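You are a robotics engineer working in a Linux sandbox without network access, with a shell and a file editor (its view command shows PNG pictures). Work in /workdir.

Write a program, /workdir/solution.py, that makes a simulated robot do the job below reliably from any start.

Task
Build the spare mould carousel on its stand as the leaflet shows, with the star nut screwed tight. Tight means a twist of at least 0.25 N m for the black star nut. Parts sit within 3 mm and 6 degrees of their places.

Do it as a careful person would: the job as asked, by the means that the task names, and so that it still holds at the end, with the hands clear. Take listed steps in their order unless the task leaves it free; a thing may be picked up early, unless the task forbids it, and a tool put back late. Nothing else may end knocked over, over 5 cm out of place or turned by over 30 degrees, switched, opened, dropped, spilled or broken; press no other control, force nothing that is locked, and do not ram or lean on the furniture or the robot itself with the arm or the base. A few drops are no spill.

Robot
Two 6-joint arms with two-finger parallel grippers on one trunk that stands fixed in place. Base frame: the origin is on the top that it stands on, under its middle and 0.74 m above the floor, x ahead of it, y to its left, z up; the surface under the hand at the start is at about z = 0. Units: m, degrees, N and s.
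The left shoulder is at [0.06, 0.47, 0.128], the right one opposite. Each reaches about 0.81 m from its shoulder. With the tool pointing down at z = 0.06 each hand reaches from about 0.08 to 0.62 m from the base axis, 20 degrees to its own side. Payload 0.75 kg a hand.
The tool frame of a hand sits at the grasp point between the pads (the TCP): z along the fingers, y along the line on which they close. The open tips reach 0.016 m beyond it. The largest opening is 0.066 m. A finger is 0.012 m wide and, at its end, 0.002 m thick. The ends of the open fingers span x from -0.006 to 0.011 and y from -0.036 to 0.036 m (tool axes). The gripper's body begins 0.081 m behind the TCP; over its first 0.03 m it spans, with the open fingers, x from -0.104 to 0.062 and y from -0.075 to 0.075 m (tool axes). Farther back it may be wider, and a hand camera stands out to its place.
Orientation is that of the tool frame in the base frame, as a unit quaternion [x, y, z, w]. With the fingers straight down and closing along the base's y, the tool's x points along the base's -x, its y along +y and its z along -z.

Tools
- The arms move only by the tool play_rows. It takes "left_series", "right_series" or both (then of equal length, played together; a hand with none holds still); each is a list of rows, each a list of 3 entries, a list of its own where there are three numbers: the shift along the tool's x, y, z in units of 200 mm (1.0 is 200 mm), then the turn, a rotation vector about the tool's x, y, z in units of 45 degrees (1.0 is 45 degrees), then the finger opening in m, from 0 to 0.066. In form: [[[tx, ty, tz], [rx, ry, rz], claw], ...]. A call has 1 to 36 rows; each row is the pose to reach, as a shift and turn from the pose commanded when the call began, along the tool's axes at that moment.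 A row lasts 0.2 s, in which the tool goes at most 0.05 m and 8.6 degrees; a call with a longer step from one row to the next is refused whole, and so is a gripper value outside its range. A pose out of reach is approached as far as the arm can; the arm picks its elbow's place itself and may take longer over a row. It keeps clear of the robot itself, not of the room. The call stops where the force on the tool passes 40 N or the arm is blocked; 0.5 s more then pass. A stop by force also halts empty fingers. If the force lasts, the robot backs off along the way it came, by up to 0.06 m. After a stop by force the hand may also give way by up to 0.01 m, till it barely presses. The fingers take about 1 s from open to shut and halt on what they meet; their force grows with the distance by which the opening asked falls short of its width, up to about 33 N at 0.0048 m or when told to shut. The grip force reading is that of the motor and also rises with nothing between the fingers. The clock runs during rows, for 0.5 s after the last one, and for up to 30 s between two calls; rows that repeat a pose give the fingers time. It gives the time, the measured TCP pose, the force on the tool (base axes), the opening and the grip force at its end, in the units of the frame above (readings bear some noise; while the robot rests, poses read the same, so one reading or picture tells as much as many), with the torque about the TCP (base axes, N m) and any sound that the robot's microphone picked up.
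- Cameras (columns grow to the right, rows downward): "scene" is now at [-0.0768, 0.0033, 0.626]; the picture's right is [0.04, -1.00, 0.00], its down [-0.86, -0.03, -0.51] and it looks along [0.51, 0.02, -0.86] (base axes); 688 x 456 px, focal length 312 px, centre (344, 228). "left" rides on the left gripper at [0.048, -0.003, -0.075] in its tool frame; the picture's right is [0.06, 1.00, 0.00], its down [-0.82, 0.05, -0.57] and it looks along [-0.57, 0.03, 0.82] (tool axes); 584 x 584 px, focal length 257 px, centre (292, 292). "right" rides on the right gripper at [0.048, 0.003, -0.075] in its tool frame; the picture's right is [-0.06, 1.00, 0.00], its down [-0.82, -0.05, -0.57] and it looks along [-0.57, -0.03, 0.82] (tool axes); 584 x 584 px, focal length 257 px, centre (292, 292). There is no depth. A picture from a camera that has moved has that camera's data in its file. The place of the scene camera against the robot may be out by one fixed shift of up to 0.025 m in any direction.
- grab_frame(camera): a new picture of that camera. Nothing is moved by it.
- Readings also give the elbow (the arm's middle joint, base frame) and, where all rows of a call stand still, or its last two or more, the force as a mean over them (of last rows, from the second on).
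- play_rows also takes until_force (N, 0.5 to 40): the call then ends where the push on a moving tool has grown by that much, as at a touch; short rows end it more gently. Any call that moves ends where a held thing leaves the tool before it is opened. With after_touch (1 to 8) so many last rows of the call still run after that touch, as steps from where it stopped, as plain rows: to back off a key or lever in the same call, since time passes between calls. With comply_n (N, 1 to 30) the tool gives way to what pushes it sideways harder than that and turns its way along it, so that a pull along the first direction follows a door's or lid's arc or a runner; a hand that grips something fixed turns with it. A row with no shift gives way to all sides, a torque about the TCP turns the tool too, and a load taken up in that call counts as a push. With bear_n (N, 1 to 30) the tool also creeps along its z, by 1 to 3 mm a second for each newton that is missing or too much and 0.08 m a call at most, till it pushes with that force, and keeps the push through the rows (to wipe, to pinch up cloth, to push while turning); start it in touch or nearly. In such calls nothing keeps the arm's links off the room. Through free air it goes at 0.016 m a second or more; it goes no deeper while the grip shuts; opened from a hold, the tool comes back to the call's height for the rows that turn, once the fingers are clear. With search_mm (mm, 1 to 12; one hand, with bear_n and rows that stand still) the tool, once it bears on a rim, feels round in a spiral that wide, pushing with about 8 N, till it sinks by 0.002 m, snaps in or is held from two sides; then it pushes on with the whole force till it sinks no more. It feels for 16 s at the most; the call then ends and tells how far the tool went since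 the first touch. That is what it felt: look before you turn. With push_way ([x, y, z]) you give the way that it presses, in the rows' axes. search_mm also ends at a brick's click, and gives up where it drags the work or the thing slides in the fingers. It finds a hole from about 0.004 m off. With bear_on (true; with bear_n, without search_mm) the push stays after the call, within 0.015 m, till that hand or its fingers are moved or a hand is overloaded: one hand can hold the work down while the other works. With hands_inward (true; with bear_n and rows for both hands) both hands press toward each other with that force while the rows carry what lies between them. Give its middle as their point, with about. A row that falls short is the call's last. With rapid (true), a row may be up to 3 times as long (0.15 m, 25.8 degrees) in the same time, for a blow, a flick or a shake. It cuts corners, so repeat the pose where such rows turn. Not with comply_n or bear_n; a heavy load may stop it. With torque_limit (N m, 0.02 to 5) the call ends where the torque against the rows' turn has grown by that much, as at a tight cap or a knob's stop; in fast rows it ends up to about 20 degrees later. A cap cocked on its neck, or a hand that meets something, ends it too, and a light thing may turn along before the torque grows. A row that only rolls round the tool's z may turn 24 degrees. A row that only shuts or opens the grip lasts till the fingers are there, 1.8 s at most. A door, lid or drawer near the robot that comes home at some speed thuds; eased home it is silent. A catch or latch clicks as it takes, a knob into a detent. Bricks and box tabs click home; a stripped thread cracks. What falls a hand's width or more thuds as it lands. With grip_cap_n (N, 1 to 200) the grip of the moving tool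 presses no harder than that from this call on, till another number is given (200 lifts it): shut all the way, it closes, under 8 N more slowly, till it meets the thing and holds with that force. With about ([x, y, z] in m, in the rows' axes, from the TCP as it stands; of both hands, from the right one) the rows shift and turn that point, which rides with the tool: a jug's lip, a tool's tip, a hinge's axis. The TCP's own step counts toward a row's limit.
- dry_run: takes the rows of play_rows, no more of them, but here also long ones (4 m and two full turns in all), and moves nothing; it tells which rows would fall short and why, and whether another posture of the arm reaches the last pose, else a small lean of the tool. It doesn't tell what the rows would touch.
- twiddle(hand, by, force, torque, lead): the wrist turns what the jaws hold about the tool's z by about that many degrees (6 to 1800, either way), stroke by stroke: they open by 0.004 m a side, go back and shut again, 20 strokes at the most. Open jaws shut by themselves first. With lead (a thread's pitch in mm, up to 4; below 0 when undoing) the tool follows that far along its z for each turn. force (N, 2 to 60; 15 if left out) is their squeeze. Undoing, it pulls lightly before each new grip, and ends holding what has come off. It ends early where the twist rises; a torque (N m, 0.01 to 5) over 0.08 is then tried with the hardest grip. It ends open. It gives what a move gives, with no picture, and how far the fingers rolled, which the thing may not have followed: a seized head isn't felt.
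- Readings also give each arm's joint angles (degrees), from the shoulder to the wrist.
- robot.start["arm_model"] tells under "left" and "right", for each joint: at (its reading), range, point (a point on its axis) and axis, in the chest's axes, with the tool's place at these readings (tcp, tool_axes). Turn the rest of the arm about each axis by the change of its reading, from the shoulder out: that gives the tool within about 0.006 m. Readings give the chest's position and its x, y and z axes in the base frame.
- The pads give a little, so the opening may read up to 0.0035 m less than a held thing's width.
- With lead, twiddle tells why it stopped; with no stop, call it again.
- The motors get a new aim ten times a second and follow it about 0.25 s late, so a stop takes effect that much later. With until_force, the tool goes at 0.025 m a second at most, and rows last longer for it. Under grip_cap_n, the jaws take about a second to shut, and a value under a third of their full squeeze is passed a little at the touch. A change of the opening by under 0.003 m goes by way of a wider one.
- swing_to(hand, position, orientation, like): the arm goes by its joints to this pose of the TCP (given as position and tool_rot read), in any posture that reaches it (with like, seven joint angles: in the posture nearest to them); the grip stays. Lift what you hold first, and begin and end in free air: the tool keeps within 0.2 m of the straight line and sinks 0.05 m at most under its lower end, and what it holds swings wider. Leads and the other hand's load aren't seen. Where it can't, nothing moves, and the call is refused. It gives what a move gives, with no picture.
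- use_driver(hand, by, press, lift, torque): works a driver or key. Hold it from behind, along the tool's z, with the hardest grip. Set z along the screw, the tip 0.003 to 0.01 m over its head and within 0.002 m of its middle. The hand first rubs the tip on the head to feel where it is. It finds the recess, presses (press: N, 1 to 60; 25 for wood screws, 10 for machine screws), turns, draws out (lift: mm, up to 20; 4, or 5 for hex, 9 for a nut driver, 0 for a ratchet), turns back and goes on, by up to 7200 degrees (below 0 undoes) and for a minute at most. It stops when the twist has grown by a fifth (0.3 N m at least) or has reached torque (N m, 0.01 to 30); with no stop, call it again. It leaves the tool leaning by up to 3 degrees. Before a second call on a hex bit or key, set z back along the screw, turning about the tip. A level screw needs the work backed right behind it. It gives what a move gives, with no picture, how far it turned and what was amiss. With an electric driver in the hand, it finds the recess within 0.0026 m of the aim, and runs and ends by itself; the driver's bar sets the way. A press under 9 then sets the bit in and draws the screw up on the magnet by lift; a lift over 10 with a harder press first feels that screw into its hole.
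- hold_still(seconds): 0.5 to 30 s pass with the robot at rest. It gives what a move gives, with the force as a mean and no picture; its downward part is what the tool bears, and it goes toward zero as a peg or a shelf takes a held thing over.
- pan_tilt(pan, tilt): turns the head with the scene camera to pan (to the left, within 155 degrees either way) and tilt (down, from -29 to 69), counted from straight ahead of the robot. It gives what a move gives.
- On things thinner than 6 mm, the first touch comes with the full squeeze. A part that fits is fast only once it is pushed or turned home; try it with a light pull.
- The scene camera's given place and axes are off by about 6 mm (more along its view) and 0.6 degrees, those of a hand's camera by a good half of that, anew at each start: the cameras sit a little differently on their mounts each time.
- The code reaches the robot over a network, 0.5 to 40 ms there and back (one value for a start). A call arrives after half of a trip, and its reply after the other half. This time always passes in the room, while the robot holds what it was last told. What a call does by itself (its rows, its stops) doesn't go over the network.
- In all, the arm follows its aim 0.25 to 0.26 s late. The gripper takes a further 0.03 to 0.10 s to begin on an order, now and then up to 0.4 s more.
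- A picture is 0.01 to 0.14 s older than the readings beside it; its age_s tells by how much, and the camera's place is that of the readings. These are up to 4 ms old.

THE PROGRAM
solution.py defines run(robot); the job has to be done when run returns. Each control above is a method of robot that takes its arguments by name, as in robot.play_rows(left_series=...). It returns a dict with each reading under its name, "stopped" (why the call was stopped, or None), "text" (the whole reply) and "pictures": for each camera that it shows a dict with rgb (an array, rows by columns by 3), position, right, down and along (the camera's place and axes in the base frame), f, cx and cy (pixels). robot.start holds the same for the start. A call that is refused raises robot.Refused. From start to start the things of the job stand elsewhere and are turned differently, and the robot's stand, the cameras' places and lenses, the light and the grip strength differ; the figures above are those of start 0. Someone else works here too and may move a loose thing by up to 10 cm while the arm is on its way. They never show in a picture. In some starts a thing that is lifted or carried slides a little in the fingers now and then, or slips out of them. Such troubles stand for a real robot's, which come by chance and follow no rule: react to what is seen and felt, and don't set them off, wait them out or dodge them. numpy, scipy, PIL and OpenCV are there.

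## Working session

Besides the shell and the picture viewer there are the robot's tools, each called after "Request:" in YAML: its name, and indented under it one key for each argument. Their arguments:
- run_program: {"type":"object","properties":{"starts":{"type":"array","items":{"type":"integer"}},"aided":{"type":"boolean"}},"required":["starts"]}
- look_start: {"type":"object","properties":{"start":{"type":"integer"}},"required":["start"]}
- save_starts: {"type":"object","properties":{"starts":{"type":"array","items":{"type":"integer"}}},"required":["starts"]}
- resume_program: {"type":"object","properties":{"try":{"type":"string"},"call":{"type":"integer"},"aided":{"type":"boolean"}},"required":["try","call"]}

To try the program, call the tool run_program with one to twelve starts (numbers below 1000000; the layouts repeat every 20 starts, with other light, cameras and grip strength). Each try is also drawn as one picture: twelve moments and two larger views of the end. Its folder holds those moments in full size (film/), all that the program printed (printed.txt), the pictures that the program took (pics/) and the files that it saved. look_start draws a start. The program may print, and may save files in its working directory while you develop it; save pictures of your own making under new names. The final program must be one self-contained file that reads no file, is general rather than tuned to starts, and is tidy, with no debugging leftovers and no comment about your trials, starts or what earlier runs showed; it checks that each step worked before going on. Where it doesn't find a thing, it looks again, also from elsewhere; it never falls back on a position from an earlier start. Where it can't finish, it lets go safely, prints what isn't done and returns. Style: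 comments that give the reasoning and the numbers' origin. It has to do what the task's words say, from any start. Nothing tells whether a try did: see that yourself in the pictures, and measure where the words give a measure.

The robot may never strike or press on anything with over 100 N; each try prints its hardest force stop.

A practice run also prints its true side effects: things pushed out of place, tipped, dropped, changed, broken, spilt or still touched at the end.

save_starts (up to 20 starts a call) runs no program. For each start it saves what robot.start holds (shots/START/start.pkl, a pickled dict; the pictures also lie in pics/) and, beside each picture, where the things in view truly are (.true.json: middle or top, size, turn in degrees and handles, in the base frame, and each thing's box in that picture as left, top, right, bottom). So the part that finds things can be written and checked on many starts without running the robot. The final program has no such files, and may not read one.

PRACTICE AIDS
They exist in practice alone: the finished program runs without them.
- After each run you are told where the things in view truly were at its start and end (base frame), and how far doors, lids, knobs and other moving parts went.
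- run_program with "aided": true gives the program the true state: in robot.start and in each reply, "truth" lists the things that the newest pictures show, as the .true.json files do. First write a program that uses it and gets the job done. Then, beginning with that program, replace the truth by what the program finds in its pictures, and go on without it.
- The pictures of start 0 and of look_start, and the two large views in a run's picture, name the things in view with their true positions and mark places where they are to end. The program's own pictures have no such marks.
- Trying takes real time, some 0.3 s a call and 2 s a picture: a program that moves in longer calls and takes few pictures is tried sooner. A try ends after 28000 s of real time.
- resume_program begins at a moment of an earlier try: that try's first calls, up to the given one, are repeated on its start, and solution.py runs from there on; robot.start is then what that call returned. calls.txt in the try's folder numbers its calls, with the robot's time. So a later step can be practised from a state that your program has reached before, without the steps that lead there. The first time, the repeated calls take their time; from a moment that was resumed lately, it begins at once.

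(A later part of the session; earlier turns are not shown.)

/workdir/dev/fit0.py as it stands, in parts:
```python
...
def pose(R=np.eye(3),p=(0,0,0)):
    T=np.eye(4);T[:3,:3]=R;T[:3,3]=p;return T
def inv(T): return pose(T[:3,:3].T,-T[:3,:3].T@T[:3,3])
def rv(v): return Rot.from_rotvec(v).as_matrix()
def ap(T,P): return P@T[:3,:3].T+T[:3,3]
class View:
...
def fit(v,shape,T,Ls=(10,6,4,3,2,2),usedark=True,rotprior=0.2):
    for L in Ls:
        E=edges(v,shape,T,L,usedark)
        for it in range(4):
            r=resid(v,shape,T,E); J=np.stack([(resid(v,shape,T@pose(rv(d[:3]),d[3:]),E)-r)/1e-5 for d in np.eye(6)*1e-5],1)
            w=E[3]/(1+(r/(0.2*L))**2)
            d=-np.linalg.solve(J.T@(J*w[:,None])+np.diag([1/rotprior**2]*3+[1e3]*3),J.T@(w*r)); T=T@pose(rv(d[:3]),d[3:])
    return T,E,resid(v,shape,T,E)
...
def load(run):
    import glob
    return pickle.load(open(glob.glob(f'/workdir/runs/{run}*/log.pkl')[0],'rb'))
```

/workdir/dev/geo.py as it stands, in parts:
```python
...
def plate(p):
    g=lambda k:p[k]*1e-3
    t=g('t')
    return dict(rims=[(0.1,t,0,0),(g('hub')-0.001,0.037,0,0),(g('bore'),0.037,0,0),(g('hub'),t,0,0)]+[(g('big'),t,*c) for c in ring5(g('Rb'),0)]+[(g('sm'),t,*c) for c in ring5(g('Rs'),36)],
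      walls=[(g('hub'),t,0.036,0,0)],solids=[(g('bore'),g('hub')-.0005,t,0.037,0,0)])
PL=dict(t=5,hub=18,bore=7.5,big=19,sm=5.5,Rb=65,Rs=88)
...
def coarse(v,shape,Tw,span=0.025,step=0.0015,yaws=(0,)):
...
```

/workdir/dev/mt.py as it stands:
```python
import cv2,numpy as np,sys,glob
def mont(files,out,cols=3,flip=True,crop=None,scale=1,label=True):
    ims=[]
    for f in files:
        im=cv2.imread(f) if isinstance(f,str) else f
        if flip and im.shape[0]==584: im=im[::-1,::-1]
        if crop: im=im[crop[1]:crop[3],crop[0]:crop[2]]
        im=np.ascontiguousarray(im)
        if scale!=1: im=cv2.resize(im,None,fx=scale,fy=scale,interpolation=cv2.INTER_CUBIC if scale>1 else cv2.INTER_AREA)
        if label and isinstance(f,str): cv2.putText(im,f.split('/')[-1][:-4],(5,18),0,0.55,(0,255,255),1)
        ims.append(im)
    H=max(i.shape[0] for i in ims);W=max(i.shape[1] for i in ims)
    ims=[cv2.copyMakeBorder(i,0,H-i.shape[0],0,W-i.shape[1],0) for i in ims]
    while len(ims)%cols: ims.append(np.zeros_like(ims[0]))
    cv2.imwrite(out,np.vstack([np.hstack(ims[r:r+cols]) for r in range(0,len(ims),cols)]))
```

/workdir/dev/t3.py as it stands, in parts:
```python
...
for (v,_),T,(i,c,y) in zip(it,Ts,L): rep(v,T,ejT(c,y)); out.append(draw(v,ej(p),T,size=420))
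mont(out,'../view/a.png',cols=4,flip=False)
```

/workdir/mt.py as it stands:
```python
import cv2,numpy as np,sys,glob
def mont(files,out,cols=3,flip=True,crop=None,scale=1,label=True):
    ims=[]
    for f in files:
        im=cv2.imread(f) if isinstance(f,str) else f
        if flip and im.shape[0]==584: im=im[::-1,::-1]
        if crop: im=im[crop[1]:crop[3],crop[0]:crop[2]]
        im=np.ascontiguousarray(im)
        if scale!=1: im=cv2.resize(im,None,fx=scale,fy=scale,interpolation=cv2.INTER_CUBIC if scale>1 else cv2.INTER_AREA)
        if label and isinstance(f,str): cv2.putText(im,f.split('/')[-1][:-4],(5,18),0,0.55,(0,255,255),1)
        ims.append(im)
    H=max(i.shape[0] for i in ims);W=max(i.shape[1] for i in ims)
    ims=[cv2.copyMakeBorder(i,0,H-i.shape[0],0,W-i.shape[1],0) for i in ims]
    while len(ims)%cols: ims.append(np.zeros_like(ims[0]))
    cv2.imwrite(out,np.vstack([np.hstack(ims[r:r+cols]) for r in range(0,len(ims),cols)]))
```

```bash
cd /workdir && head -44 runs/005_start0/printed.txt; cd dev; cat > kin.py <<'E'
from fit0 import *
IDX=[0,1,3,4,5,6]
class Chain:
    def __init__(s,start,h):
        m=start['arm_model'][h]; C=np.array(start['chest position'])
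        s.at=np.array(m['at'])[IDX]; s.pt=np.array(m['point'])[IDX]+C; s.ax=np.array(m['axis'])[IDX]; s.ax/=np.linalg.norm(s.ax,axis=1,keepdims=True)
        s.T0=pose(Rot.from_matrix(np.array(m['tool_axes']).T).as_matrix(),m['tcp']+C)
    def fk(s,q,full=False):
        T=np.eye(4);A=[];P=[]
        for a,p,d in zip(s.ax,s.pt,np.radians(q-s.at)):
            A.append(T[:3,:3]@a);P.append(ap(T,p)); R=rv(a*d); T=T@pose(R,p-R@p)
        return (T@s.T0,np.array(A),np.array(P)) if full else T@s.T0
def tool(r,h): return pose(Rot.from_quat(r[h+'_tool_rot']).as_matrix(),r[h+'_position'])
def jo(r,h): return np.array(r[h+'_joint angles'])[IDX]
E
cat > t4.py <<'E'
from geo import *
from kin import *
PL.update({'t': 6.8, 'hub': 19.14, 'bore': 8.0, 'big': 19.27, 'sm': 5.49, 'Rb': 66.23, 'Rs': 85.36})
log=load('005'); st=pickle.load(open('../shots/0/start.pkl','rb')); ch=Chain(st,'left')
np.set_printoptions(precision=1)
Tw=pose(rv([0,0,np.radians(24)]),[0.172,0.246,0]); D=[]
for tag,r,p,R in log:
    if tag!='pic': last=r; continue
    v=View(r['pictures']['left']); T=coarse(v,plate(PL),Tw,span=0.02,step=0.002); T,E,res=fit(v,plate(PL),T)
    q=jo(last,'left'); F=ch.fk(q); Tt=tool(last,'left'); W=v.T@T
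    D.append((q,Tt,v.T,T,jo(last,'left')))
    X=inv(F)@v.T; Y=inv(F)@Tt
    print(q,'fk-cam',X[:3,3]*1e3,'fk-tool',Y[:3,3]*1e3,'err',(W[:3,3]-Tw[:3,3])*1e3,Rot.from_matrix(W[:3,:3]@Tw[:3,:3].T).as_rotvec(degrees=True),round(np.median(abs(res)),2))
pickle.dump(D,open('d5.pkl','wb'))
E
python3 t4.py
```

```text
swing 1.9 err [ 1.4  0.1 -5.6] [1.2 0.7 0.5] F [4.1, -8.3, 4.1] None []
swing 2.9 err [-0.3  0.6 -0.1] [0.4 0.3 0.2] F [1.1, -0.8, 4.2] None []
hold 3.9 err [-0.4  0.5 -0.6] [0.4 0.3 0.2] F [0.7, -1.2, 4.4] None []
hold 5.4 err [-0.5  0.7 -0.9] [0.4 0.4 0.2] F [0.0, -0.1, 4.2] None []
hold 7.9 err [-0.6  1.2 -1.5] [0.4 0.4 0.2] F [1.4, -0.2, 2.6] None []
hold 12.4 err [-0.9  1.1 -2. ] [0.5 0.5 0.2] F [0.7, 0.3, 2.0] None []
hold 20.9 err [-1.   1.6 -2.8] [0.6 0.5 0.2] F [0.2, 1.0, 1.8] None []
mv[1. 0. 0.] 21.6 err [-2.   1.6 -2.8] [0.6 0.5 0.1] F [-2.2, 2.3, 1.3] None []
mv[1. 0. 0.] 22.3 err [-2.2  1.9 -2.8] [0.6 0.5 0.1] F [-1.8, 2.4, 0.2] None []
mv[2. 0. 0.] 23.0 err [-2.7  2.8 -3.3] [ 0.8  0.5 -0.1] F [-2.1, 4.1, 0.1] None []
mv[4. 0. 0.] 23.7 err [-3.8  3.6 -5.2] [1.  0.7 0.1] F [-5.4, 5.2, -1.5] None []
mv[-1. -0. -0.] 24.4 err [-2.5  3.4 -5.1] [1.  0.7 0.1] F [-3.6, 4.1, -2.4] None []
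mv[-1. -0. -0.] 25.1 err [-1.5  3.3 -5. ] [1.  0.7 0.1] F [-1.9, 4.1, -2.7] None []
mv[-2. -0. -0.] 25.8 err [-1.   2.4 -5. ] [ 1.   0.7 -0.1] F [0.8, 0.6, -0.3] None []
mv[-4. -0. -0.] 26.5 err [ 0.6  0.8 -4.9] [1.  0.7 0.1] F [3.4, -5.4, 0.8] None []
mv[-4. -0. -0.] 27.3 err [ 0.1  0.3 -5.9] [1.2 0.7 0.1] F [5.4, -8.1, 1.4] None []
mv[-4. -0. -0.] 28.0 err [ 0.3  0.4 -5.6] [ 1.2  0.7 -0.1] F [4.9, -8.1, 0.5] None []
mv[8. 0. 0.] 28.7 err [-3.2  3.  -5.7] [1.2 0.7 0.1] F [-0.5, 1.4, -1.6] None []
mv[0. 1. 0.] 29.4 err [-2.3  2.4 -5.4] [1.2 0.9 0.1] F [-0.2, -0.7, -0.9] None []
mv[0. 1. 0.] 30.1 err [-2.3  1.4 -5.4] [1.1 0.7 0.1] F [0.8, -2.0, -1.1] None []
mv[0. 2. 0.] 30.8 err [-1.5 -0.2 -5.7] [1.1 0.7 0.1] F [3.8, -7.2, 0.3] None []
mv[0. 4. 0.] 31.5 err [-1.3 -0.4 -5.9] [ 1.2  0.9 -0.1] F [4.2, -7.6, 1.6] None []
mv[-0. -1. -0.] 32.2 err [-1.2  0.8 -5.9] [ 1.2  0.9 -0.1] F [4.6, -7.1, -0.3] None []
mv[-0. -1. -0.] 32.9 err [-1.2  1.9 -5.9] [ 1.2  0.9 -0.1] F [3.1, -5.0, 0.6] None []
mv[-0. -2. -0.] 33.6 err [-1.5  3.7 -5.8] [1.2 0.9 0.1] F [0.0, 0.4, -1.5] None []
mv[-0. -4. -0.] 34.3 err [-2.4  4.8 -5.2] [1.  0.7 0.1] F [-3.3, 6.4, -2.1] None []
mv[-0. -4. -0.] 35.0 err [-1.8  4.4 -5.3] [1.  0.7 0.1] F [-3.7, 6.7, -2.4] None []
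mv[-0. -4. -0.] 35.7 err [-2.5  4.2 -5.4] [0.9 0.6 0.1] F [-3.2, 5.7, -1.6] None []
mv[0. 8. 0.] 36.5 err [-1.4 -0.4 -6.5] [1.2 0.7 0.1] F [4.1, -7.4, 0.7] None []
mv[0. 0. 1.] 37.1 err [-1.5 -0.3 -6.8] [1.1 0.7 0.1] F [3.5, -7.2, -0.8] None []
mv[0. 0. 1.] 37.9 err [-1.7  0.3 -7.3] [1.1 0.7 0.1] F [3.3, -6.1, -2.3] None []
mv[0. 0. 2.] 38.6 err [-1.7  1.4 -8.9] [1.4 0.9 0.1] F [2.1, -3.9, -4.5] None []
mv[0. 0. 4.] 39.3 err [ -2.9   3.2 -10.9] [1.6 1.  0.1] F [0.0, -1.0, -6.6] None []
mv[-0. -0. -1.] 40.0 err [-2.8  3.1 -9.5] [1.6 1.  0.1] F [-0.9, 0.5, -5.0] None []
mv[-0. -0. -1.] 40.7 err [-2.6  3.1 -8.1] [1.6 1.  0.1] F [0.2, -1.3, -2.4] None []
mv[-0. -0. -2.] 41.4 err [-2.   1.9 -6.2] [1.3 0.8 0.1] F [-0.4, -0.6, -0.2] None []
mv[-0. -0. -4.] 42.1 err [-1.3  0.5 -3.2] [0.8 0.5 0.1] F [1.6, -4.4, 2.7] None []
mv[-0. -0. -4.] 42.8 err [-0.8  0.  -1.1] [0.4 0.3 0.1] F [1.3, -1.4, 4.3] None []
mv[-0. -0. -4.] 43.5 err [-1.3  0.5 -0.4] [0.4 0.3 0.1] F [0.4, -0.8, 5.1] None []
mv[0. 0. 8.] 44.2 err [-2.5  3.1 -8.1] [1.2 0.7 0.1] F [-1.2, 2.7, -3.8] None []
mv[ 0.  0. 50.] 45.3 err [ -2.    2.9 -10.9] [1.6 1.  0. ] F [0.1, -0.8, -5.5] None []
mv[0. 0. 0.] 46.8 err [ -1.8   2.8 -10.3] [1.6 1.  0. ] F [0.0, -0.5, -5.7] None []
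mv[  0.   0. -50.] 48.0 err [-0.8  0.1  0.4] [0.4 0.3 0.1] F [-0.4, -2.3, 4.5] None []
mv[0. 0. 0.] 49.5 err [-0.9  0.3 -0.1] [0.4 0.3 0.1] F [0.5, -1.1, 4.2] None []
[ 63.2  -6.1 109.4   4.3  93.   45.7] fk-cam [ 47.3  -3.5 -74.8] fk-tool [-0.1  0.2 -0.1] err [ 3.7 -3.7  1.8] [-0.7  1.1  0.3] 0.16
[ 48.9 -10.  118.9   6.   80.7 -85.4] fk-cam [ 47.7  -2.  -74.6] fk-tool [ 0.1 -0.4 -0.1] err [-6.1 -3.6  3.9] [-0.7  1.2  0.2] 0.14
[ 74.  -17.4 110.5   0.8  87.4 114.1] fk-cam [ 48.   -3.8 -74.6] fk-tool [-0.   0.1 -0.1] err [6.6 2.6 3. ] [0.3 0.2 0.2] 0.22
[ 69.   10.   99.5  -3.   92.2 168.6] fk-cam [ 48.8  -3.7 -74.9] fk-tool [-0.  -0.1  0. ] err [0.4 5.1 6.3] [0.3 1.8 0.5] 0.17
[109.7 -12.  116.9 -19.7  89.9 117.8] fk-cam [ 47.5  -3.5 -74.2] fk-tool [0.1 0.1 0.1] err [ 6.7 -1.3  6.2] [1.5 0.4 0.8] 0.24
[  46.7  -11.1  123.8   10.2   73.4 -115.9] fk-cam [ 48.1  -2.  -74.3] fk-tool [-0.1 -0.2 -0.4] err [-6.4 -1.3  4.1] [-0.6  0.9  0.1] 0.14
[102.6  -9.5 126.5 -24.4  78.  120.8] fk-cam [ 47.7  -3.7 -74.2] fk-tool [-0.   0.3 -0.1] err [ 6.1 -0.2  6.3] [1.6 0.3 0.9] 0.17
[ 78.9  -3.5 103.5  -6.1  89.7 144.2] fk-cam [ 48.3  -3.9 -74.8] fk-tool [-0.1 -0.  -0.3] err [4.7 5.3 4.5] [0.8 0.9 0.4] 0.23
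[ 76.1  19.6  87.9  -6.  102.8 148.1] fk-cam [ 48.7  -3.5 -75.3] fk-tool [ 0.3  0.1 -0.3] err [3.4 3.7 6.7] [0.6 2.2 0.7] 0.28
[ 73.6 -12.6 110.9  -8.9  95.3 -19.9] fk-cam [ 47.4  -2.5 -74.4] fk-tool [ 0.2 -0.1 -0.2] err [-4.  -4.3  1.3] [0.  1.5 0.5] 0.2
[ 78.8 -21.5 120.5  -6.5  76.2 144.1] fk-cam [ 48.5  -3.7 -74.3] fk-tool [-0.3  0.   0.1] err [4.9 5.6 3.2] [ 0.9 -0.   0.5] 0.18
[ 67.1  -7.1 119.9  -1.2  74.6 147.7] fk-cam [ 48.7  -3.6 -75. ] fk-tool [ 0.1 -0.2 -0.3] err [1.3 5.3 3.6] [0.4 0.9 0.3] 0.19
[ 67.4  -8.7 118.4   1.3  80.5  82.1] fk-cam [ 47.6  -3.8 -74.7] fk-tool [ 0.2  0.  -0.2] err [5.3 0.1 2.6] [-0.2  0.9  0.2] 0.13
[ 50.1 -11.3 121.7  14.8  75.8 106.9] fk-cam [ 48.   -3.8 -74.1] fk-tool [-0.2  0.2  0.2] err [2.8 3.8 1.8] [-0.7  0.2  0.2] 0.13
[ 71.6 -22.6 130.4  -6.   73.2   8.6] fk-cam [ 47.2  -2.4 -74.4] fk-tool [ 0.1 -0.  -0.1] err [ 1.3 -5.   2.6] [0.2 0.7 0.3] 0.12
[ 54.8  -8.6 113.7   5.6  90.9  -3.8] fk-cam [ 47.   -2.7 -74.7] fk-tool [0.1 0.1 0.2] err [ 0.1 -6.1  2.3] [-1.2  1.3  0.4] 0.16
[  30.8  -11.6  115.3   14.1   87.  -112. ] fk-cam [ 48.4  -2.3 -74.4] fk-tool [ 0.2 -0.2 -0.1] err [-7.8 -1.4  5.6] [-1.1  0.7  0.2] 0.19
[ 81.4  -7.2 109.7  -5.3  89.8  95.6] fk-cam [ 47.7  -3.7 -75. ] fk-tool [ 0.2  0.4 -0.2] err [ 6.2 -0.6  3.9] [0.4 1.  0.4] 0.19
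[ 69.4 -11.6 120.3  -1.   74.9 126.1] fk-cam [ 48.3  -3.6 -74.1] fk-tool [-0.2  0.4  0.1] err [4.  4.2 3. ] [0.3 0.6 0.3] 0.16
[  72.5  -15.5  126.6   -7.9   67.4 -174.9] fk-cam [ 48.9  -3.1 -74. ] fk-tool [-0.6  0.1  0.2] err [-0.6  6.2  2.6] [0.9 0.5 0.5] 0.17
[106.5 -14.  129.1 -24.8  78.7 110. ] fk-cam [ 47.4  -3.6 -74.4] fk-tool [-0.4 -0.1  0. ] err [ 5.9 -1.6  6.1] [1.5 0.2 1. ] 0.19
[ 50.5 -22.6 123.3   4.7  83.8 -40.6] fk-cam [ 47.5  -2.2 -74.3] fk-tool [ 0.3 -0.1  0.3] err [-4.  -5.4  3.1] [-0.7  1.   0.2] 0.17
[112.4 -11.3 127.3 -26.5  82.5 119.2] fk-cam [ 47.9  -4.  -74.4] fk-tool [ 0.  -0.3 -0.2] err [ 5.7 -1.7  6.6] [1.7 0.2 1.1] 0.22
[  48.6   -6.9  119.1    7.4   79.5 -102.7] fk-cam [ 47.8  -2.1 -74.5] fk-tool [-0.3 -0.2 -0. ] err [-6.7 -2.6  4.6] [-0.7  1.3  0.3] 0.14
```

```bash
cd /workdir/dev; cat > t5.py <<'E'
from kin import *
from scipy.optimize import least_squares
st=pickle.load(open('../shots/0/start.pkl','rb')); ch=Chain(st,'left'); D=pickle.load(open('d5.pkl','rb'))
np.set_printoptions(precision=2)
X0=inv(D[0][1])@D[0][2]; X0[:3,3]=[.048,-.003,-.0745]
def grav(q):
    T,A,P=ch.fk(q,True); ms=[(0.8,(P[1]+P[2])/2,1),(0.75,(P[2]+P[4])/2,2),(0.9,ap(T,np.array([-0.015,0,-0.11])),5)]
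    return np.array([sum(m*A[j]@np.cross(c-P[j],[0,0,-9.81]) for m,c,k in ms if k>=j) for j in range(6)])
def f(x,mode):
    out=[]
    X=X0@pose(rv(np.radians(x[6:9])),x[9:12]*1e-3); Tw=pose(rv([0,0,np.radians(24+x[12])]),[0.172+x[13]*1e-3,0.246+x[14]*1e-3,x[15]*1e-3])
    for q,Tt,Tc,T,_ in D:
        g=grav(q); dq=x[:6]+(x[16:22]*g if mode>0 else 0)+(x[22:28]*np.tanh(g/0.05) if mode>1 else 0)
        W=Tt@inv(ch.fk(q))@ch.fk(q+dq)@X@T
        out.append(np.r_[(W[:3,3]-Tw[:3,3])*1e3/0.4,Rot.from_matrix(W[:3,:3]@Tw[:3,:3].T).as_rotvec(degrees=True)/0.12])
    return np.r_[np.ravel(out),x[:6]/3,x[6:9]/.3,x[9:12]/3,x[12]/5,x[13:16]/0.4,x[16:22]/3,x[22:28]/2]
for mode in (0,1,2):
    s=least_squares(f,np.zeros(28),args=(mode,)); x=s.x
    r=s.fun[:6*len(D)].reshape(-1,6)*[.4,.4,.4,.12,.12,.12]
    print(mode,'rms',r.std(0),'\n off',x[:6],'cam',x[6:12],'plate',x[12:16],'\n k',x[16:22],'b',x[22:])
print(r); print(np.array([grav(d[0]) for d in D[:5]]))
E
python3 t5.py
```

```text
0 rms [0.4  0.55 0.42 0.13 0.09 0.06] 
 off [ 0.28  0.01  0.5  -0.29 -0.96  3.63] cam [ 0.21  0.22  0.11  0.02 -4.38 -2.52] plate [ 3.5   0.06 -0.13 -0.18] 
 k [0. 0. 0. 0. 0. 0.] b [0. 0. 0. 0. 0. 0.]
1 rms [0.44 0.47 0.42 0.12 0.09 0.06] 
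 off [ 0.31  0.16  1.51 -0.31 -0.9   3.68] cam [ 0.25  0.22  0.11 -0.05 -4.28 -2.7 ] plate [ 3.51  0.1  -0.21  0.28] 
 k [ 0.   -0.04 -0.31 -0.09 -0.03  0.92] b [0. 0. 0. 0. 0. 0.]
2 rms [0.46 0.42 0.42 0.12 0.1  0.06] 
 off [ 0.32  0.1   1.04 -0.31 -0.87  3.69] cam [ 0.25  0.23  0.12 -0.05 -4.28 -2.66] plate [ 3.51  0.1  -0.2   0.28] 
 k [ 0.   -0.04 -0.31  0.05 -0.14 -0.1 ] b [ 0.    0.04  0.46 -0.04  0.05  0.08]
[[ 0.5   0.21  0.13  0.   -0.03 -0.03]
 [-0.14  0.36 -0.69 -0.09  0.18 -0.02]
 [ 0.37 -0.13  0.27  0.03  0.11  0.15]
 [-0.42  0.19  0.43  0.1   0.24  0.02]
 [-0.05 -0.9   0.64 -0.14  0.22  0.02]
 [-0.07  0.77 -0.49  0.12  0.17 -0.07]
 [-0.45 -0.44  0.38 -0.15  0.28 -0.05]
 [ 0.42 -0.18  0.27 -0.04  0.05  0.05]
 [-0.04 -0.21  0.51  0.05  0.21 -0.07]
 [ 1.09 -0.48  0.43 -0.43 -0.04 -0.02]
 [ 0.21 -0.43  0.16  0.03  0.18  0.04]
 [-0.3  -0.   -0.42  0.01  0.24 -0.05]
 [-0.13  0.04 -0.06 -0.09  0.18 -0.01]
 [-1.22  0.15 -0.14  0.04  0.32  0.07]
 [ 0.68 -0.08  0.26 -0.09  0.04 -0.03]
 [ 0.2   0.6  -0.36 -0.15  0.07 -0.08]
 [-0.16  0.55 -0.83  0.04  0.28  0.04]
 [ 0.62 -0.26  0.52 -0.07  0.1  -0.11]
 [-0.35  0.36  0.01  0.07  0.25  0.03]
 [-0.37 -0.09 -0.33 -0.11  0.28  0.04]
 [ 0.23 -0.56  0.34 -0.16  0.16 -0.01]
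 [-0.11  0.53 -0.46 -0.13  0.32  0.05]
 [-0.16 -0.51  0.29 -0.17  0.24  0.09]
 [-0.26  0.32 -0.57 -0.02  0.21 -0.06]]
[[ 0.    4.07  3.52  0.03 -0.13 -0.02]
 [ 0.    3.57  3.44 -0.2  -0.12  0.02]
 [ 0.    3.02  3.69  0.11 -0.06 -0.  ]
 [ 0.    5.35  3.13  0.06 -0.41 -0.  ]
 [ 0.    3.3   3.39  0.36 -0.26 -0.01]]
```

```bash
cd /workdir/dev; cat >> kin.py <<'E'
def ik(ch,T,q):
    q=np.array(q,float)
    for i in range(20):
        F,A,P=ch.fk(q,True); J=np.r_[np.cross(A,F[:3,3]-P).T,A.T]
        e=np.r_[T[:3,3]-F[:3,3],Rot.from_matrix(T[:3,:3]@F[:3,:3].T).as_rotvec()]
        q+=np.degrees(np.linalg.solve(J.T@J+1e-6*np.eye(6),J.T@e))
        if abs(e).max()<1e-7: break
    return q,J
def grav(ch,q):
    T,A,P=ch.fk(q,True); ms=[(0.8,(P[1]+P[2])/2,1),(0.75,(P[2]+P[4])/2,2),(0.9,ap(T,np.array([-0.015,0,-0.11])),5)]
    return np.array([sum(m*A[j]@np.cross(c-P[j],[0,0,-9.81]) for m,c,k in ms if k>=j) for j in range(6)])
E
cat > t6.py <<'E'
from kin import *
st=pickle.load(open('../shots/0/start.pkl','rb')); ch=Chain(st,'left')
np.set_printoptions(precision=2)
log=load('005'); prev=None; rows=[]
for tag,r,p,R in log:
    if tag=='pic': continue
    q0=jo(r,'left'); qc,_=ik(ch,pose(R,p),q0); qm,J=ik(ch,tool(r,'left'),q0)
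    tau=J.T@np.r_[r['left_wrist_force'],r['left_torque']]; g=grav(ch,qm)
    rows.append((qm-qc,tau,g,qm-(prev if prev is not None else qm)))
    if tag=='swing' or len(rows)<20: print(tag[:14].ljust(14),'dq',np.round(rows[-1][3],1)[:3],'defl',qm-qc,'tau',tau,'g',g[1:5])
    prev=qm
d,t,g,dq=map(np.array,zip(*rows))
for j in range(6):
    A=np.c_[t[:,j],g[:,j],np.ones(len(t))]; x=np.linalg.lstsq(A,d[:,j],rcond=None)[0]; print(j,x,(A@x-d[:,j]).std())
E
python3 t6.py
```

```text
swing          dq [0. 0. 0.] defl [-0.24  1.16 -0.1   0.    0.35  0.22] tau [ 0.21 -0.35 -3.13  0.13 -1.54 -0.02] g [4.09 3.83 0.02 0.11]
swing          dq [ 0.2  2.8 11.7] defl [-0.06  0.21 -0.2   0.08  0.5   0.11] tau [-0.17 -1.07 -1.33 -0.08 -0.02  0.  ] g [4.16 3.6  0.02 0.12]
hold           dq [0.  0.  0.1] defl [-0.03  0.25 -0.15  0.08  0.41  0.14] tau [-0.02 -1.09 -1.39  0.04 -0.01  0.02] g [4.16 3.6  0.02 0.12]
hold           dq [-0.  0.  0.] defl [-0.08  0.29 -0.13  0.15  0.44  0.07] tau [ 0.02 -1.03 -0.94  0.05  0.24  0.  ] g [4.16 3.59 0.02 0.12]
hold           dq [-0.  -0.   0.2] defl [-0.11  0.25  0.04  0.15  0.31  0.04] tau [-0.34 -0.55 -0.74 -0.2   0.08  0.  ] g [4.15 3.59 0.02 0.12]
hold           dq [0.  0.1 0. ] defl [-0.09  0.33  0.05  0.22  0.31  0.02] tau [-0.22 -0.38 -0.35 -0.11  0.21 -0.01] g [4.16 3.59 0.02 0.12]
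hold           dq [0.  0.  0.1] defl [-0.06  0.35  0.2   0.12  0.21  0.09] tau [-0.24 -0.45 -0.17 -0.12  0.24  0.04] g [4.16 3.58 0.02 0.12]
mv[1. 0. 0.]   dq [ 0. -0.  0.] defl [0.1  0.26 0.3  0.12 0.2  0.15] tau [ 0.22 -0.29  0.69  0.14  0.69  0.01] g [4.16 3.58 0.02 0.12]
mv[1. 0. 0.]   dq [-0.2  0.  -0. ] defl [0.1  0.19 0.37 0.12 0.2  0.16] tau [0.1  0.02 0.93 0.09 0.64 0.01] g [4.16 3.58 0.02 0.12]
mv[2. 0. 0.]   dq [-0.3  0.1 -0. ] defl [0.12 0.14 0.53 0.08 0.25 0.03] tau [-0.11  0.07  1.47 -0.03  0.97  0.03] g [4.17 3.58 0.02 0.12]
mv[4. 0. 0.]   dq [-0.6  0.4 -0.1] defl [0.19 0.22 0.84 0.11 0.12 0.25] tau [0.58 0.6  2.75 0.38 1.49 0.01] g [4.2  3.57 0.02 0.11]
mv[-1. -0. -0. dq [-0.   0.1 -0.1] defl [0.01 0.37 0.66 0.11 0.15 0.06] tau [ 0.3   0.68  2.24  0.2   0.95 -0.  ] g [4.21 3.57 0.02 0.11]
mv[-1. -0. -0. dq [ 0.  0. -0.] defl [-0.14  0.47  0.52  0.11  0.18 -0.09] tau [-0.16  0.73  2.01 -0.09  0.73  0.01] g [4.21 3.57 0.02 0.11]
mv[-2. -0. -0. dq [ 0.3  0.  -0. ] defl [-0.14  0.65  0.32  0.11  0.2  -0.24] tau [-0.3   0.17  0.2  -0.19  0.1   0.  ] g [4.21 3.57 0.02 0.11]
mv[-4. -0. -0. dq [ 0.5  0.  -0. ] defl [-0.25  1.04 -0.13  0.13  0.26 -0.2 ] tau [-0.09 -0.18 -2.09  0.02 -1.12  0.02] g [4.21 3.57 0.02 0.11]
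mv[-4. -0. -0. dq [ 0.9 -0.1  0.3] defl [-0.06  1.3  -0.19  0.02  0.3   0.03] tau [-0.18 -0.39 -3.3  -0.14 -1.77 -0.04] g [4.19 3.56 0.02 0.11]
mv[-4. -0. -0. dq [ 0.6 -0.4  0.4] defl [-0.11  1.28 -0.23  0.03  0.35 -0.17] tau [-0.11 -0.13 -2.99 -0.09 -1.73 -0.01] g [4.15 3.56 0.02 0.11]
mv[8. 0. 0.]   dq [-1. -0.  0.] defl [0.24 0.56 0.58 0.01 0.26 0.33] tau [-0.09  0.52  0.92 -0.01  0.3   0.01] g [4.15 3.56 0.02 0.11]
mv[0. 1. 0.]   dq [-0.3  0.  -0.1] defl [0.04 0.73 0.33 0.17 0.37 0.07] tau [ 0.12  0.31  0.13  0.11 -0.06  0.04] g [4.16 3.56 0.02 0.11]
swing          dq [ 3.3 -0.2 -9.1] defl [-0.02  0.96  1.03 -0.37 -0.65 -0.05] tau [ 0.11  1.23  1.12 -0.08 -0.53  0.03] g [ 4.06  3.52  0.03 -0.13]
swing          dq [-14.3  -3.9   9.5] defl [ 0.    0.96  0.08 -0.05  0.16  0.1 ] tau [-0.1   0.04 -2.02  0.14 -1.17  0.02] g [ 3.56  3.44 -0.2  -0.12]
swing          dq [25.2 -7.3 -8.5] defl [-0.03  0.67  1.09  0.02 -0.44  0.09] tau [-0.04  1.42  1.51  0.05 -0.4  -0.03] g [ 3.02  3.69  0.11 -0.06]
swing          dq [ -5.   27.5 -11. ] defl [ 0.2   0.16  0.86  0.07 -0.28 -0.02] tau [ 0.25  0.6   2.69  0.34  1.09 -0.06] g [ 5.35  3.12  0.06 -0.41]
swing          dq [ 40.8 -22.   17.5] defl [-0.02  1.21 -0.27  0.32  0.34  0.26] tau [ 0.45  0.12 -2.39 -0.14 -1.33  0.03] g [ 3.3   3.39  0.36 -0.26]
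swing          dq [-63.    0.9   6.8] defl [ 0.29  0.19 -0.1  -0.39  0.26  0.31] tau [ 0.21 -0.8  -0.89  0.13  0.33 -0.02] g [ 3.35  3.34 -0.23 -0.14]
swing          dq [55.8  1.5  2.8] defl [-0.13  0.1   0.06  0.4  -0.31 -0.51] tau [ 0.16 -0.77 -1.78 -0.25 -0.65  0.03] g [ 3.3   3.13  0.38 -0.28]
swing          dq [-23.6   6.  -23. ] defl [ 0.15  0.17  1.   -0.32 -0.23 -0.05] tau [-0.25  0.67  2.95 -0.03  1.17 -0.03] g [ 4.28  3.46  0.16 -0.24]
swing          dq [ -2.8  23.1 -15.6] defl [ 0.25  0.17  0.94  0.01 -0.45 -0.19] tau [-0.01  0.26  2.8   0.21  1.43  0.02] g [ 6.23  3.09  0.14 -0.49]
swing          dq [ -2.5 -32.2  23. ] defl [ 0.04  1.09 -0.14  0.19  0.28  0.15] tau [ 0.46  0.27 -2.55 -0.03 -1.34 -0.01] g [ 3.5   3.65  0.08 -0.07]
swing          dq [ 5.1 -8.8  9.6] defl [ 0.01  0.9  -0.08 -0.07  0.36  0.06] tau [ 0.09 -0.05 -2.33 -0.02 -1.15  0.  ] g [ 2.57  3.67  0.16 -0.04]
swing          dq [-11.7  14.3  -0.6] defl [ 0.06 -0.2   1.06 -0.19 -0.14 -0.28] tau [ 0.16  0.36  2.29  0.05  1.53 -0.03] g [ 3.69  3.25  0.08 -0.21]
swing          dq [ 0.3 -1.6 -1.4] defl [-0.    1.03  0.89 -0.28 -0.16  0.45] tau [ 0.19  1.29  1.14 -0.03 -0.53 -0.04] g [ 3.67  3.41  0.11 -0.12]
swing          dq [-17.3  -2.5   3.3] defl [ 0.13  0.85  0.05 -0.34  0.25 -0.18] tau [-0.53  0.05 -2.64 -0.06 -1.45 -0.05] g [ 3.38  3.39 -0.07 -0.13]
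swing          dq [ 21.6 -11.3   8.7] defl [ 0.1   0.93 -0.11  0.02  0.25  0.39] tau [ 0.25 -0.23 -2.57  0.16 -1.25  0.04] g [2.48 3.69 0.09 0.11]
swing          dq [-16.9  14.  -16.6] defl [ 0.23  0.15  1.01 -0.38 -0.41  0.43] tau [ 0.17  0.63  2.57 -0.13  0.82  0.02] g [ 3.81  3.53 -0.08 -0.09]
swing          dq [-24.1  -3.    1.6] defl [ 0.08  1.22 -0.23 -0.25  0.41  0.27] tau [-0.12  0.19 -2.31  0.23 -1.27  0.01] g [ 3.42  3.46 -0.3  -0.2 ]
swing          dq [50.8  4.3 -5.6] defl [-0.05  0.07  1.02  0.14 -0.36 -0.18] tau [-0.09  0.45  2.41  0.22  0.92 -0.04] g [ 3.91  3.49  0.2  -0.18]
swing          dq [-12.1  -4.3  10.5] defl [ 0.01  1.23 -0.35 -0.08  0.65 -0.4 ] tau [ 0.01 -0.4  -2.84 -0.11 -1.27 -0.01] g [ 3.39  3.42  0.11 -0.13]
swing          dq [ 3.1 -4.   6.4] defl [0.05 0.81 0.04 0.14 0.26 0.69] tau [-0.09 -0.05 -1.78 -0.06 -1.11  0.07] g [ 2.93  3.39  0.09 -0.11]
swing          dq [34.   1.5  2.4] defl [-0.13  0.12 -0.03  0.37 -0.21 -0.41] tau [ 0.04 -0.81 -1.23 -0.21 -0.42  0.03] g [ 2.92  3.22  0.4  -0.24]
swing          dq [-56.1  -8.6  -5.7] defl [-0.07  0.72  1.03  0.04 -0.3   0.08] tau [-0.15  1.03  1.2  -0.24 -0.48  0.  ] g [ 2.51  3.73 -0.15  0.04]
swing          dq [62.  11.3  3.9] defl [-0.08  0.18 -0.    0.31  0.15  0.04] tau [ 0.17 -0.52 -0.82 -0.02  0.26  0.01] g [ 3.11  3.12  0.41 -0.32]
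swing          dq [-63.8   4.3  -8.1] defl [ 0.25  0.22  0.82 -0.31  0.34  0.15] tau [ 0.4   0.81  3.22 -0.1   1.79 -0.01] g [ 3.75  3.3  -0.21 -0.19]
0 [0.18 0.   0.02] 0.12532753269722832
1 [ 0.2  -0.12  1.09] 0.4060775680099658
2 [ 0.21  0.23 -0.44] 0.18677873586147448
3 [0.06 0.76 0.02] 0.1355833886784573
4 [-0.05  0.71  0.11] 0.23738743100115917
5 [1.8  6.24 0.06] 0.19910330755335712
```

```bash
cd /workdir && cat > solution.py <<'E'
import numpy as np, pickle
from scipy.spatial.transform import Rotation as Rot
def down(yaw=0, pitch=0, roll=0):
    return (Rot.from_euler('z', yaw, degrees=True)*Rot.from_euler('y', -pitch, degrees=True)*Rot.from_euler('x', roll, degrees=True)*Rot.from_quat([0,1,0,0]))
def run(robot):
    log=[]
    def go(h,p,R):
        try:
            r=robot.swing_to(hand=h, position=list(p), orientation=list(R.as_quat())); log.append(('swing',r)); print(h,r[h+'_position'],r[h+'_joint angles'])
        except robot.Refused as e:
            print('refused',p,e)
    def pic(c): log.append(('pic',robot.grab_frame(camera=c)))
    def grip(h,w):
        r=robot.play_rows(**{h+'_series':[[[0,0,0],[0,0,0],w]]*3}); log.append(('swing',r)); print(r[h+'_width'],r[h+'_grasp_force'])
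    for h,s in (('left',1),('right',-1)):
        go(h,[0.45,0.04 if s>0 else -0.02,0.2],down(-20*s,10))
        for w in (0.066,0.05,0.033,0.015,0.0): grip(h,w); pic(h)
        grip(h,0.066)
        go(h,[0.3,0.35*s,0.3],down(0))
    if robot.start['left_position'][0]>0.332:
        c=robot.start['pictures']['scene']
        p=c['position']+c['along']*0.34-c['right']*0.05
        z=-c['right']; x=-c['along']; R0=Rot.from_matrix(np.stack([x,np.cross(z,x),z],1))
        for a in (0,90,180,-90):
            go('right',p,R0*Rot.from_euler('z',a,degrees=True)); pic('scene')
    pickle.dump(log,open('log.pkl','wb'))
E
```

```text
(no output)
```

Request:
run_program:
  starts: [0]

```text
start 0: the program ran to its end; ended at 31 s after 34 calls; force stops 0; side effects: none; picture: runs/006_start0/film.png
truly, at the start (base frame, m): brass thrust ring middle [0.493, 0.387, 0.005], turned -124.0 degrees; index plate middle [0.172, 0.246, 0.019], turned 10.0 degrees; nylon cup mould middle [0.415, -0.02, 0.024], turned -173.0 degrees; brass ejector middle [0.109, 0.003, 0.011], turned 154.0 degrees; nylon cup mould middle [0.197, -0.148, 0.024], turned -14.0 degrees; brass ejector middle [0.582, -0.287, 0.011], turned -127.0 degrees; nylon cup mould middle [0.317, -0.121, 0.024], turned -175.0 degrees; brass ejector middle [0.112, -0.179, 0.011], turned -26.0 degrees; nylon cup mould middle [0.301, -0.214, 0.024], turned 164.0 degrees; brass ejector middle [0.489, -0.253, 0.011], turned -92.0 degrees; nylon cup mould middle [0.194, 0.016, 0.024], turned 98.0 degrees; brass ejector middle [0.15, -0.276, 0.011], turned 138.0 degrees; blue clamp bell middle [0.433, -0.168, 0.025], turned 120.0 degrees; black star nut middle [0.383, 0.156, 0.01], turned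 -58.0 degrees; carousel leaflet middle [0.615, 0.04, 0.133], turned -91.0 degrees; guide pillar middle [0.42, 0.455, 0.066], turned -90.0 degrees
truly, at the end (base frame, m): brass thrust ring middle [0.493, 0.387, 0.005], turned -124.0 degrees; index plate middle [0.172, 0.246, 0.019], turned 10.0 degrees; nylon cup mould middle [0.415, -0.02, 0.024], turned -173.0 degrees; brass ejector middle [0.109, 0.003, 0.011], turned 154.0 degrees; nylon cup mould middle [0.197, -0.148, 0.024], turned -14.0 degrees; brass ejector middle [0.582, -0.287, 0.011], turned -127.0 degrees; nylon cup mould middle [0.317, -0.121, 0.024], turned -175.0 degrees; brass ejector middle [0.112, -0.179, 0.011], turned -26.0 degrees; nylon cup mould middle [0.301, -0.214, 0.024], turned 164.0 degrees; brass ejector middle [0.489, -0.253, 0.011], turned -92.0 degrees; nylon cup mould middle [0.194, 0.016, 0.024], turned 98.0 degrees; brass ejector middle [0.15, -0.276, 0.011], turned 138.0 degrees; blue clamp bell middle [0.433, -0.168, 0.025], turned 120.0 degrees; black star nut middle [0.383, 0.156, 0.01], turned -58.0 degrees; guide pillar middle [0.42, 0.455, 0.066], turned -90.0 degrees; guide pillar middle [0.42, 0.505, 0.066], turned -90.0 degrees
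refused [0.45, 0.04, 0.2] it found no way there; nothing moved
0.066 0.0
0.05 0.0
0.0329 0.1
0.0151 0.1
0.0 26.3
0.0661 0.2
left [0.3016, 0.3481, 0.2964] [26.8, -14.7, 0.0, 92.6, 0.0, 103.3, 26.7]
refused [0.45, -0.02, 0.2] it found no way there; nothing moved
0.0663 0.0
0.05 0.2
0.0332 0.1
0.0147 0.0
0.0 25.8
0.0657 0.2
right [0.3011, -0.3477, 0.2959] [26.8, -14.9, 0.0, 92.9, 0.1, 103.1, 26.7]
right [0.0966, 0.0603, 0.3296] [82.5, -1.8, 0.0, 110.9, 152.3, 21.0, -4.8]
right [0.0955, 0.0606, 0.3273] [82.6, -1.6, 0.0, 111.0, 152.1, 20.7, 84.9]
right [0.0967, 0.061, 0.3273] [82.6, -1.6, 0.0, 111.0, 153.2, 20.7, 173.9]
right [0.0963, 0.0606, 0.3264] [82.6, -1.6, 0.0, 111.1, 152.8, 20.8, -95.0]
```

```bash
cd /workdir/dev; cat > t7.py <<'E'
from kin import *
from mt import mont
log=load('006'); out=[]; fi=[]
for tag,r in log:
    if tag=='swing': last=r; continue
    h=list(r['pictures'])[0]; v=View(r['pictures'][h])
    if h!='scene':
        v.w=last[h+'_width']; v.h=h; v.X=inv(tool(last,h))@v.T; fi.append(v); continue
    T=inv(v.T)@tool(last,'right'); Ct=inv(T)[:3,3]
    k=0 if abs(Ct[1])>abs(Ct[0]) else 1
    # rectified on the tool plane through the axis
    zs=np.arange(0.03,-0.22,-0.0004); us=np.arange(-0.125,0.125,0.0004); Z,U=np.meshgrid(zs,us); P=np.zeros(Z.shape+(3,)); P[...,2]=Z; P[...,k]=U
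    uv=v.px(ap(T,P)).astype(np.float32); im=cv2.remap(v.rgb[:,:,::-1],uv[...,0],uv[...,1],cv2.INTER_CUBIC); im=(255*(im/255.)**0.5).astype(np.uint8)
    for z in np.arange(0.02,-0.22,-0.02): x=int((0.03-z)/0.0004); cv2.line(im,(x,0),(x,8),(0,255,255)); cv2.putText(im,'%d'%round(z*1e3),(x-12,22),0,.4,(0,255,255))
    for u in np.arange(-0.12,0.121,0.02):
        y=int((u+0.125)/0.0004); cv2.putText(im,'%d'%round(u*1e3),(2,y+4),0,.4,(0,255,255))
        for z in np.arange(0.02,-0.22,-0.02): cv2.circle(im,(int((0.03-z)/0.0004),y),1,(255,0,255),-1)
    print(k,Ct); out.append(im)
mont(out,'../view/a.png',cols=2,flip=False)
pickle.dump(fi,open('fi.pkl','wb'))
mont([(255*(v.rgb[:,:,::-1]/255.)**0.55).astype(np.uint8) for v in [fi[i] for i in (5,7,9)]],'../view/b.png',crop=(0,0,584,380))
E
python3 t7.py
```

```text
1 [ 0.344   0.001  -0.0535]
0 [ 0.0061 -0.3451 -0.0553]
1 [-0.3457 -0.005  -0.0558]
0 [-0.0014  0.3462 -0.056 ]
```

View /workdir/view/a.png

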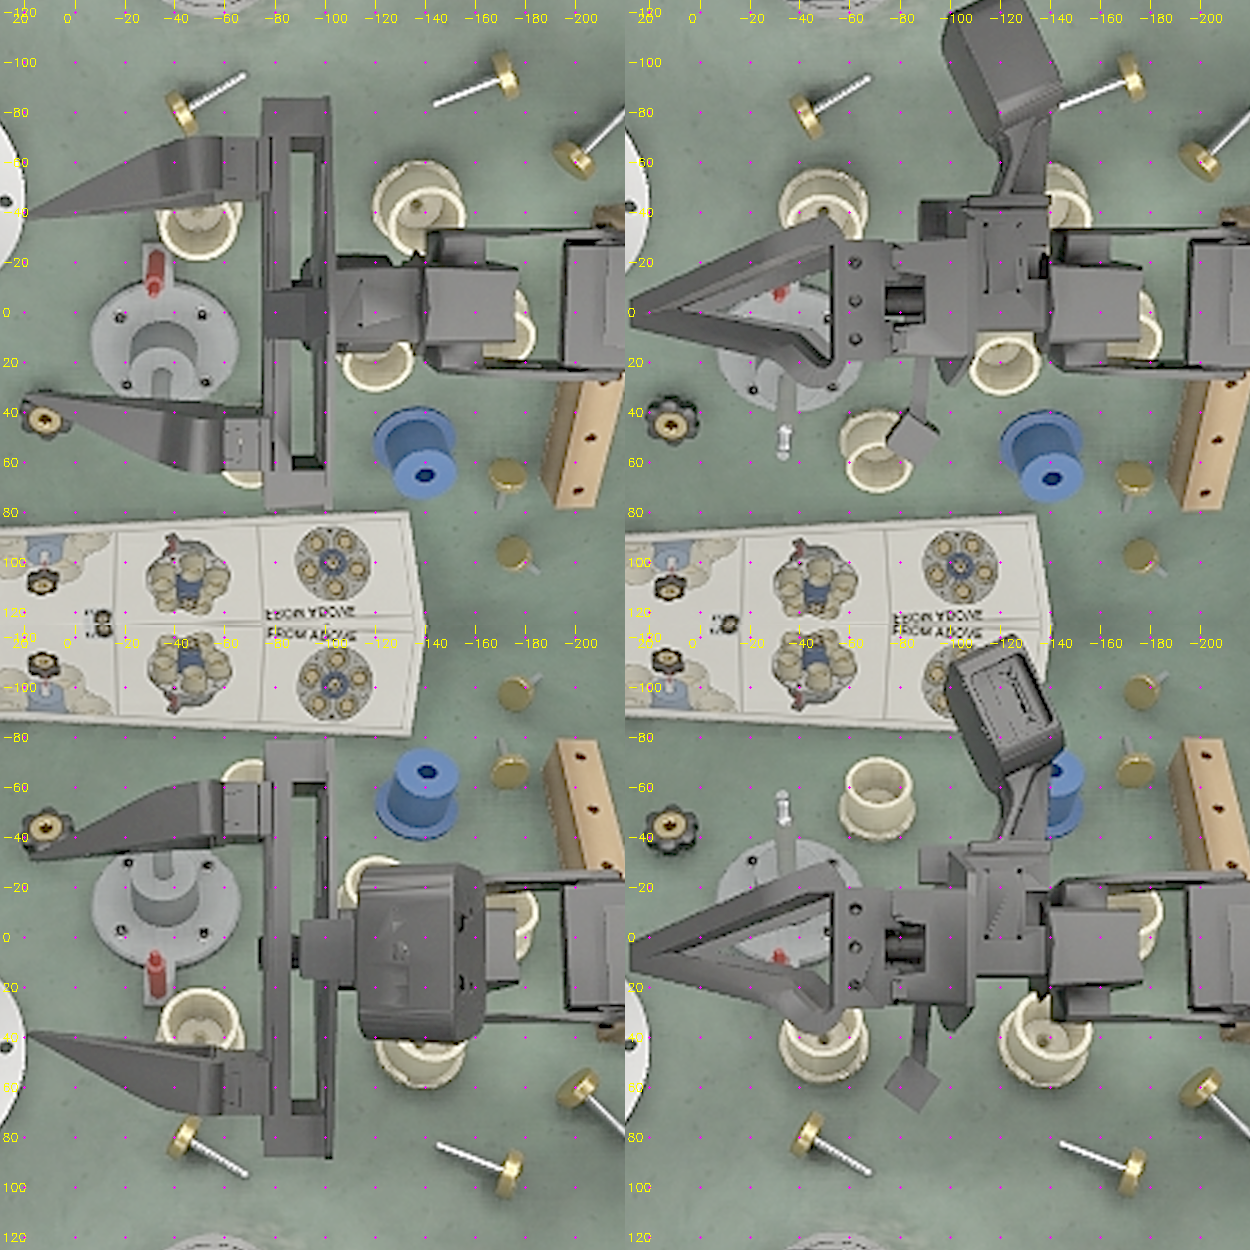

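View /workdir/view/b.png

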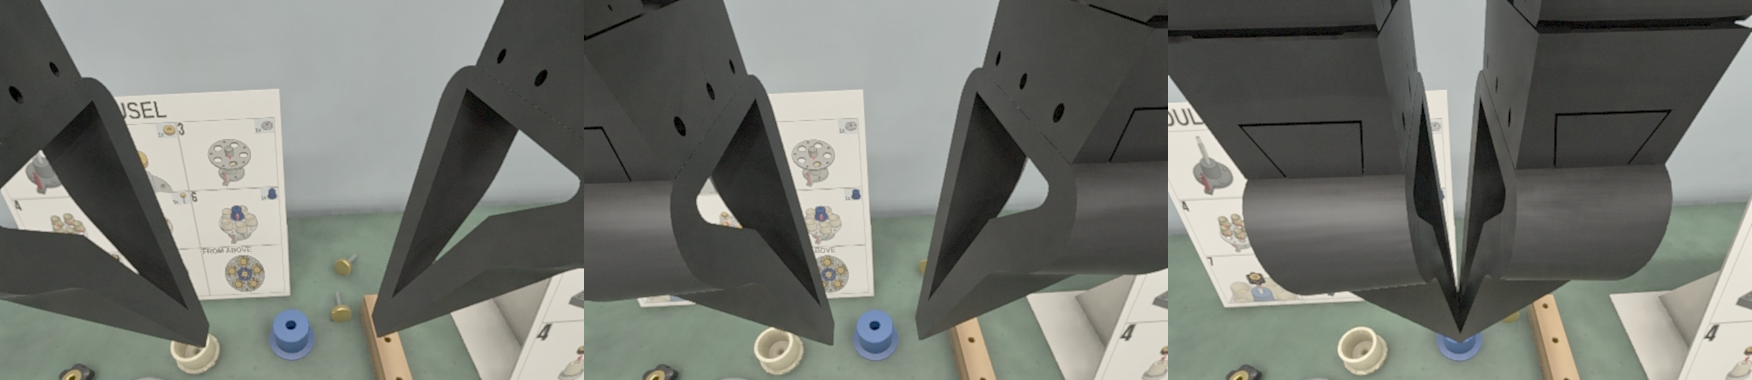

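```bash
cd /workdir/dev; python3 -c "import matplotlib; print(matplotlib.__version__)"; cat > t8.py <<'E'
import pickle,json,numpy as np,cv2
from mt import mont
cols={'mould':(0,200,255),'ejector':(0,100,255),'ring':(0,0,255),'bell':(255,0,0),'nut':(255,255,255),'plate':(160,160,160),'leaflet':(255,0,255),'table':(0,200,0)}
A=np.zeros((800,800,3),np.uint8);B=A.copy()
for i in range(20):
  s=pickle.load(open(f'../shots/{i}/start.pkl','rb')); line=[]
  for c in ('scene','left','right'):
    im=cv2.GaussianBlur(s['pictures'][c]['rgb'].astype(np.float32),(0,0),0.8); lg=np.log(im+4)
    g=lg[...,1]-np.maximum(lg[...,0],lg[...,2]); m=(g>0.07)&(im[...,1]>30); ref=np.median(lg[m],0); line.append((np.exp(ref)-4).round().astype(int).tolist())
    n=lg-ref; u=n[...,0]-n[...,1]; v=n[...,2]-n[...,1]; l=n[...,1]
    def put(mask,k,N=25):
        y,x=np.nonzero(mask)
        if len(y)==0: return
        for j in np.random.randint(len(y),size=N):
            p=(y[j],x[j]); cv2.circle(A,(int(300+u[p]*400),int(400-v[p]*330)),1,cols[k],-1); cv2.circle(B,(int(400+l[p]*200),int(400-v[p]*330)),1,cols[k],-1)
    put(m,'table',60)
    ng=cv2.erode((np.hypot(u,v)>0.12).astype(np.uint8),np.ones((3,3)))>0
    for t in json.load(open(f'../shots/{i}/pics/000_{c}.true.json'))['things']:
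        k=t['name'].split()[-1]
        if k in cols:
            x0,y0,x1,y1=t['box']; M=np.zeros_like(m); M[y0:y1,x0:x1]=1; put(M&ng&((l>-0.7)|(k=='nut')),k,8 if k in('mould','ejector') else 25)
  if i<10: print(i,line)
for x in np.arange(-0.5,1.3,0.25): cv2.putText(A,'%.2f'%x,(int(300+x*400)-15,790),0,.4,(255,255,255))
for x in np.arange(-1.5,2,0.5): cv2.putText(B,'%.1f'%x,(int(400+x*200)-10,790),0,.4,(255,255,255))
for y in np.arange(-1,1.3,0.25):
    for I in (A,B): cv2.putText(I,'%.2f'%y,(2,int(400-y*330)+4),0,.4,(255,255,255))
cv2.imwrite('../view/a.png',np.hstack([A,B]))
E
python3 t8.py
```

```text
Traceback (most recent call last):
  File "<string>", line 1, in <module>
    import matplotlib; print(matplotlib.__version__)
    ^^^^^^^^^^^^^^^^^
ModuleNotFoundError: No module named 'matplotlib'
Traceback (most recent call last):
  File "/workdir/dev/t8.py", line 21, in <module>
    x0,y0,x1,y1=t['box']; M=np.zeros_like(m); M[y0:y1,x0:x1]=1; put(M&ng&((l>-0.7)|(k=='nut')),k,8 if k in('mould','ejector') else 25)
                ~^^^^^^^
KeyError: 'box'
```

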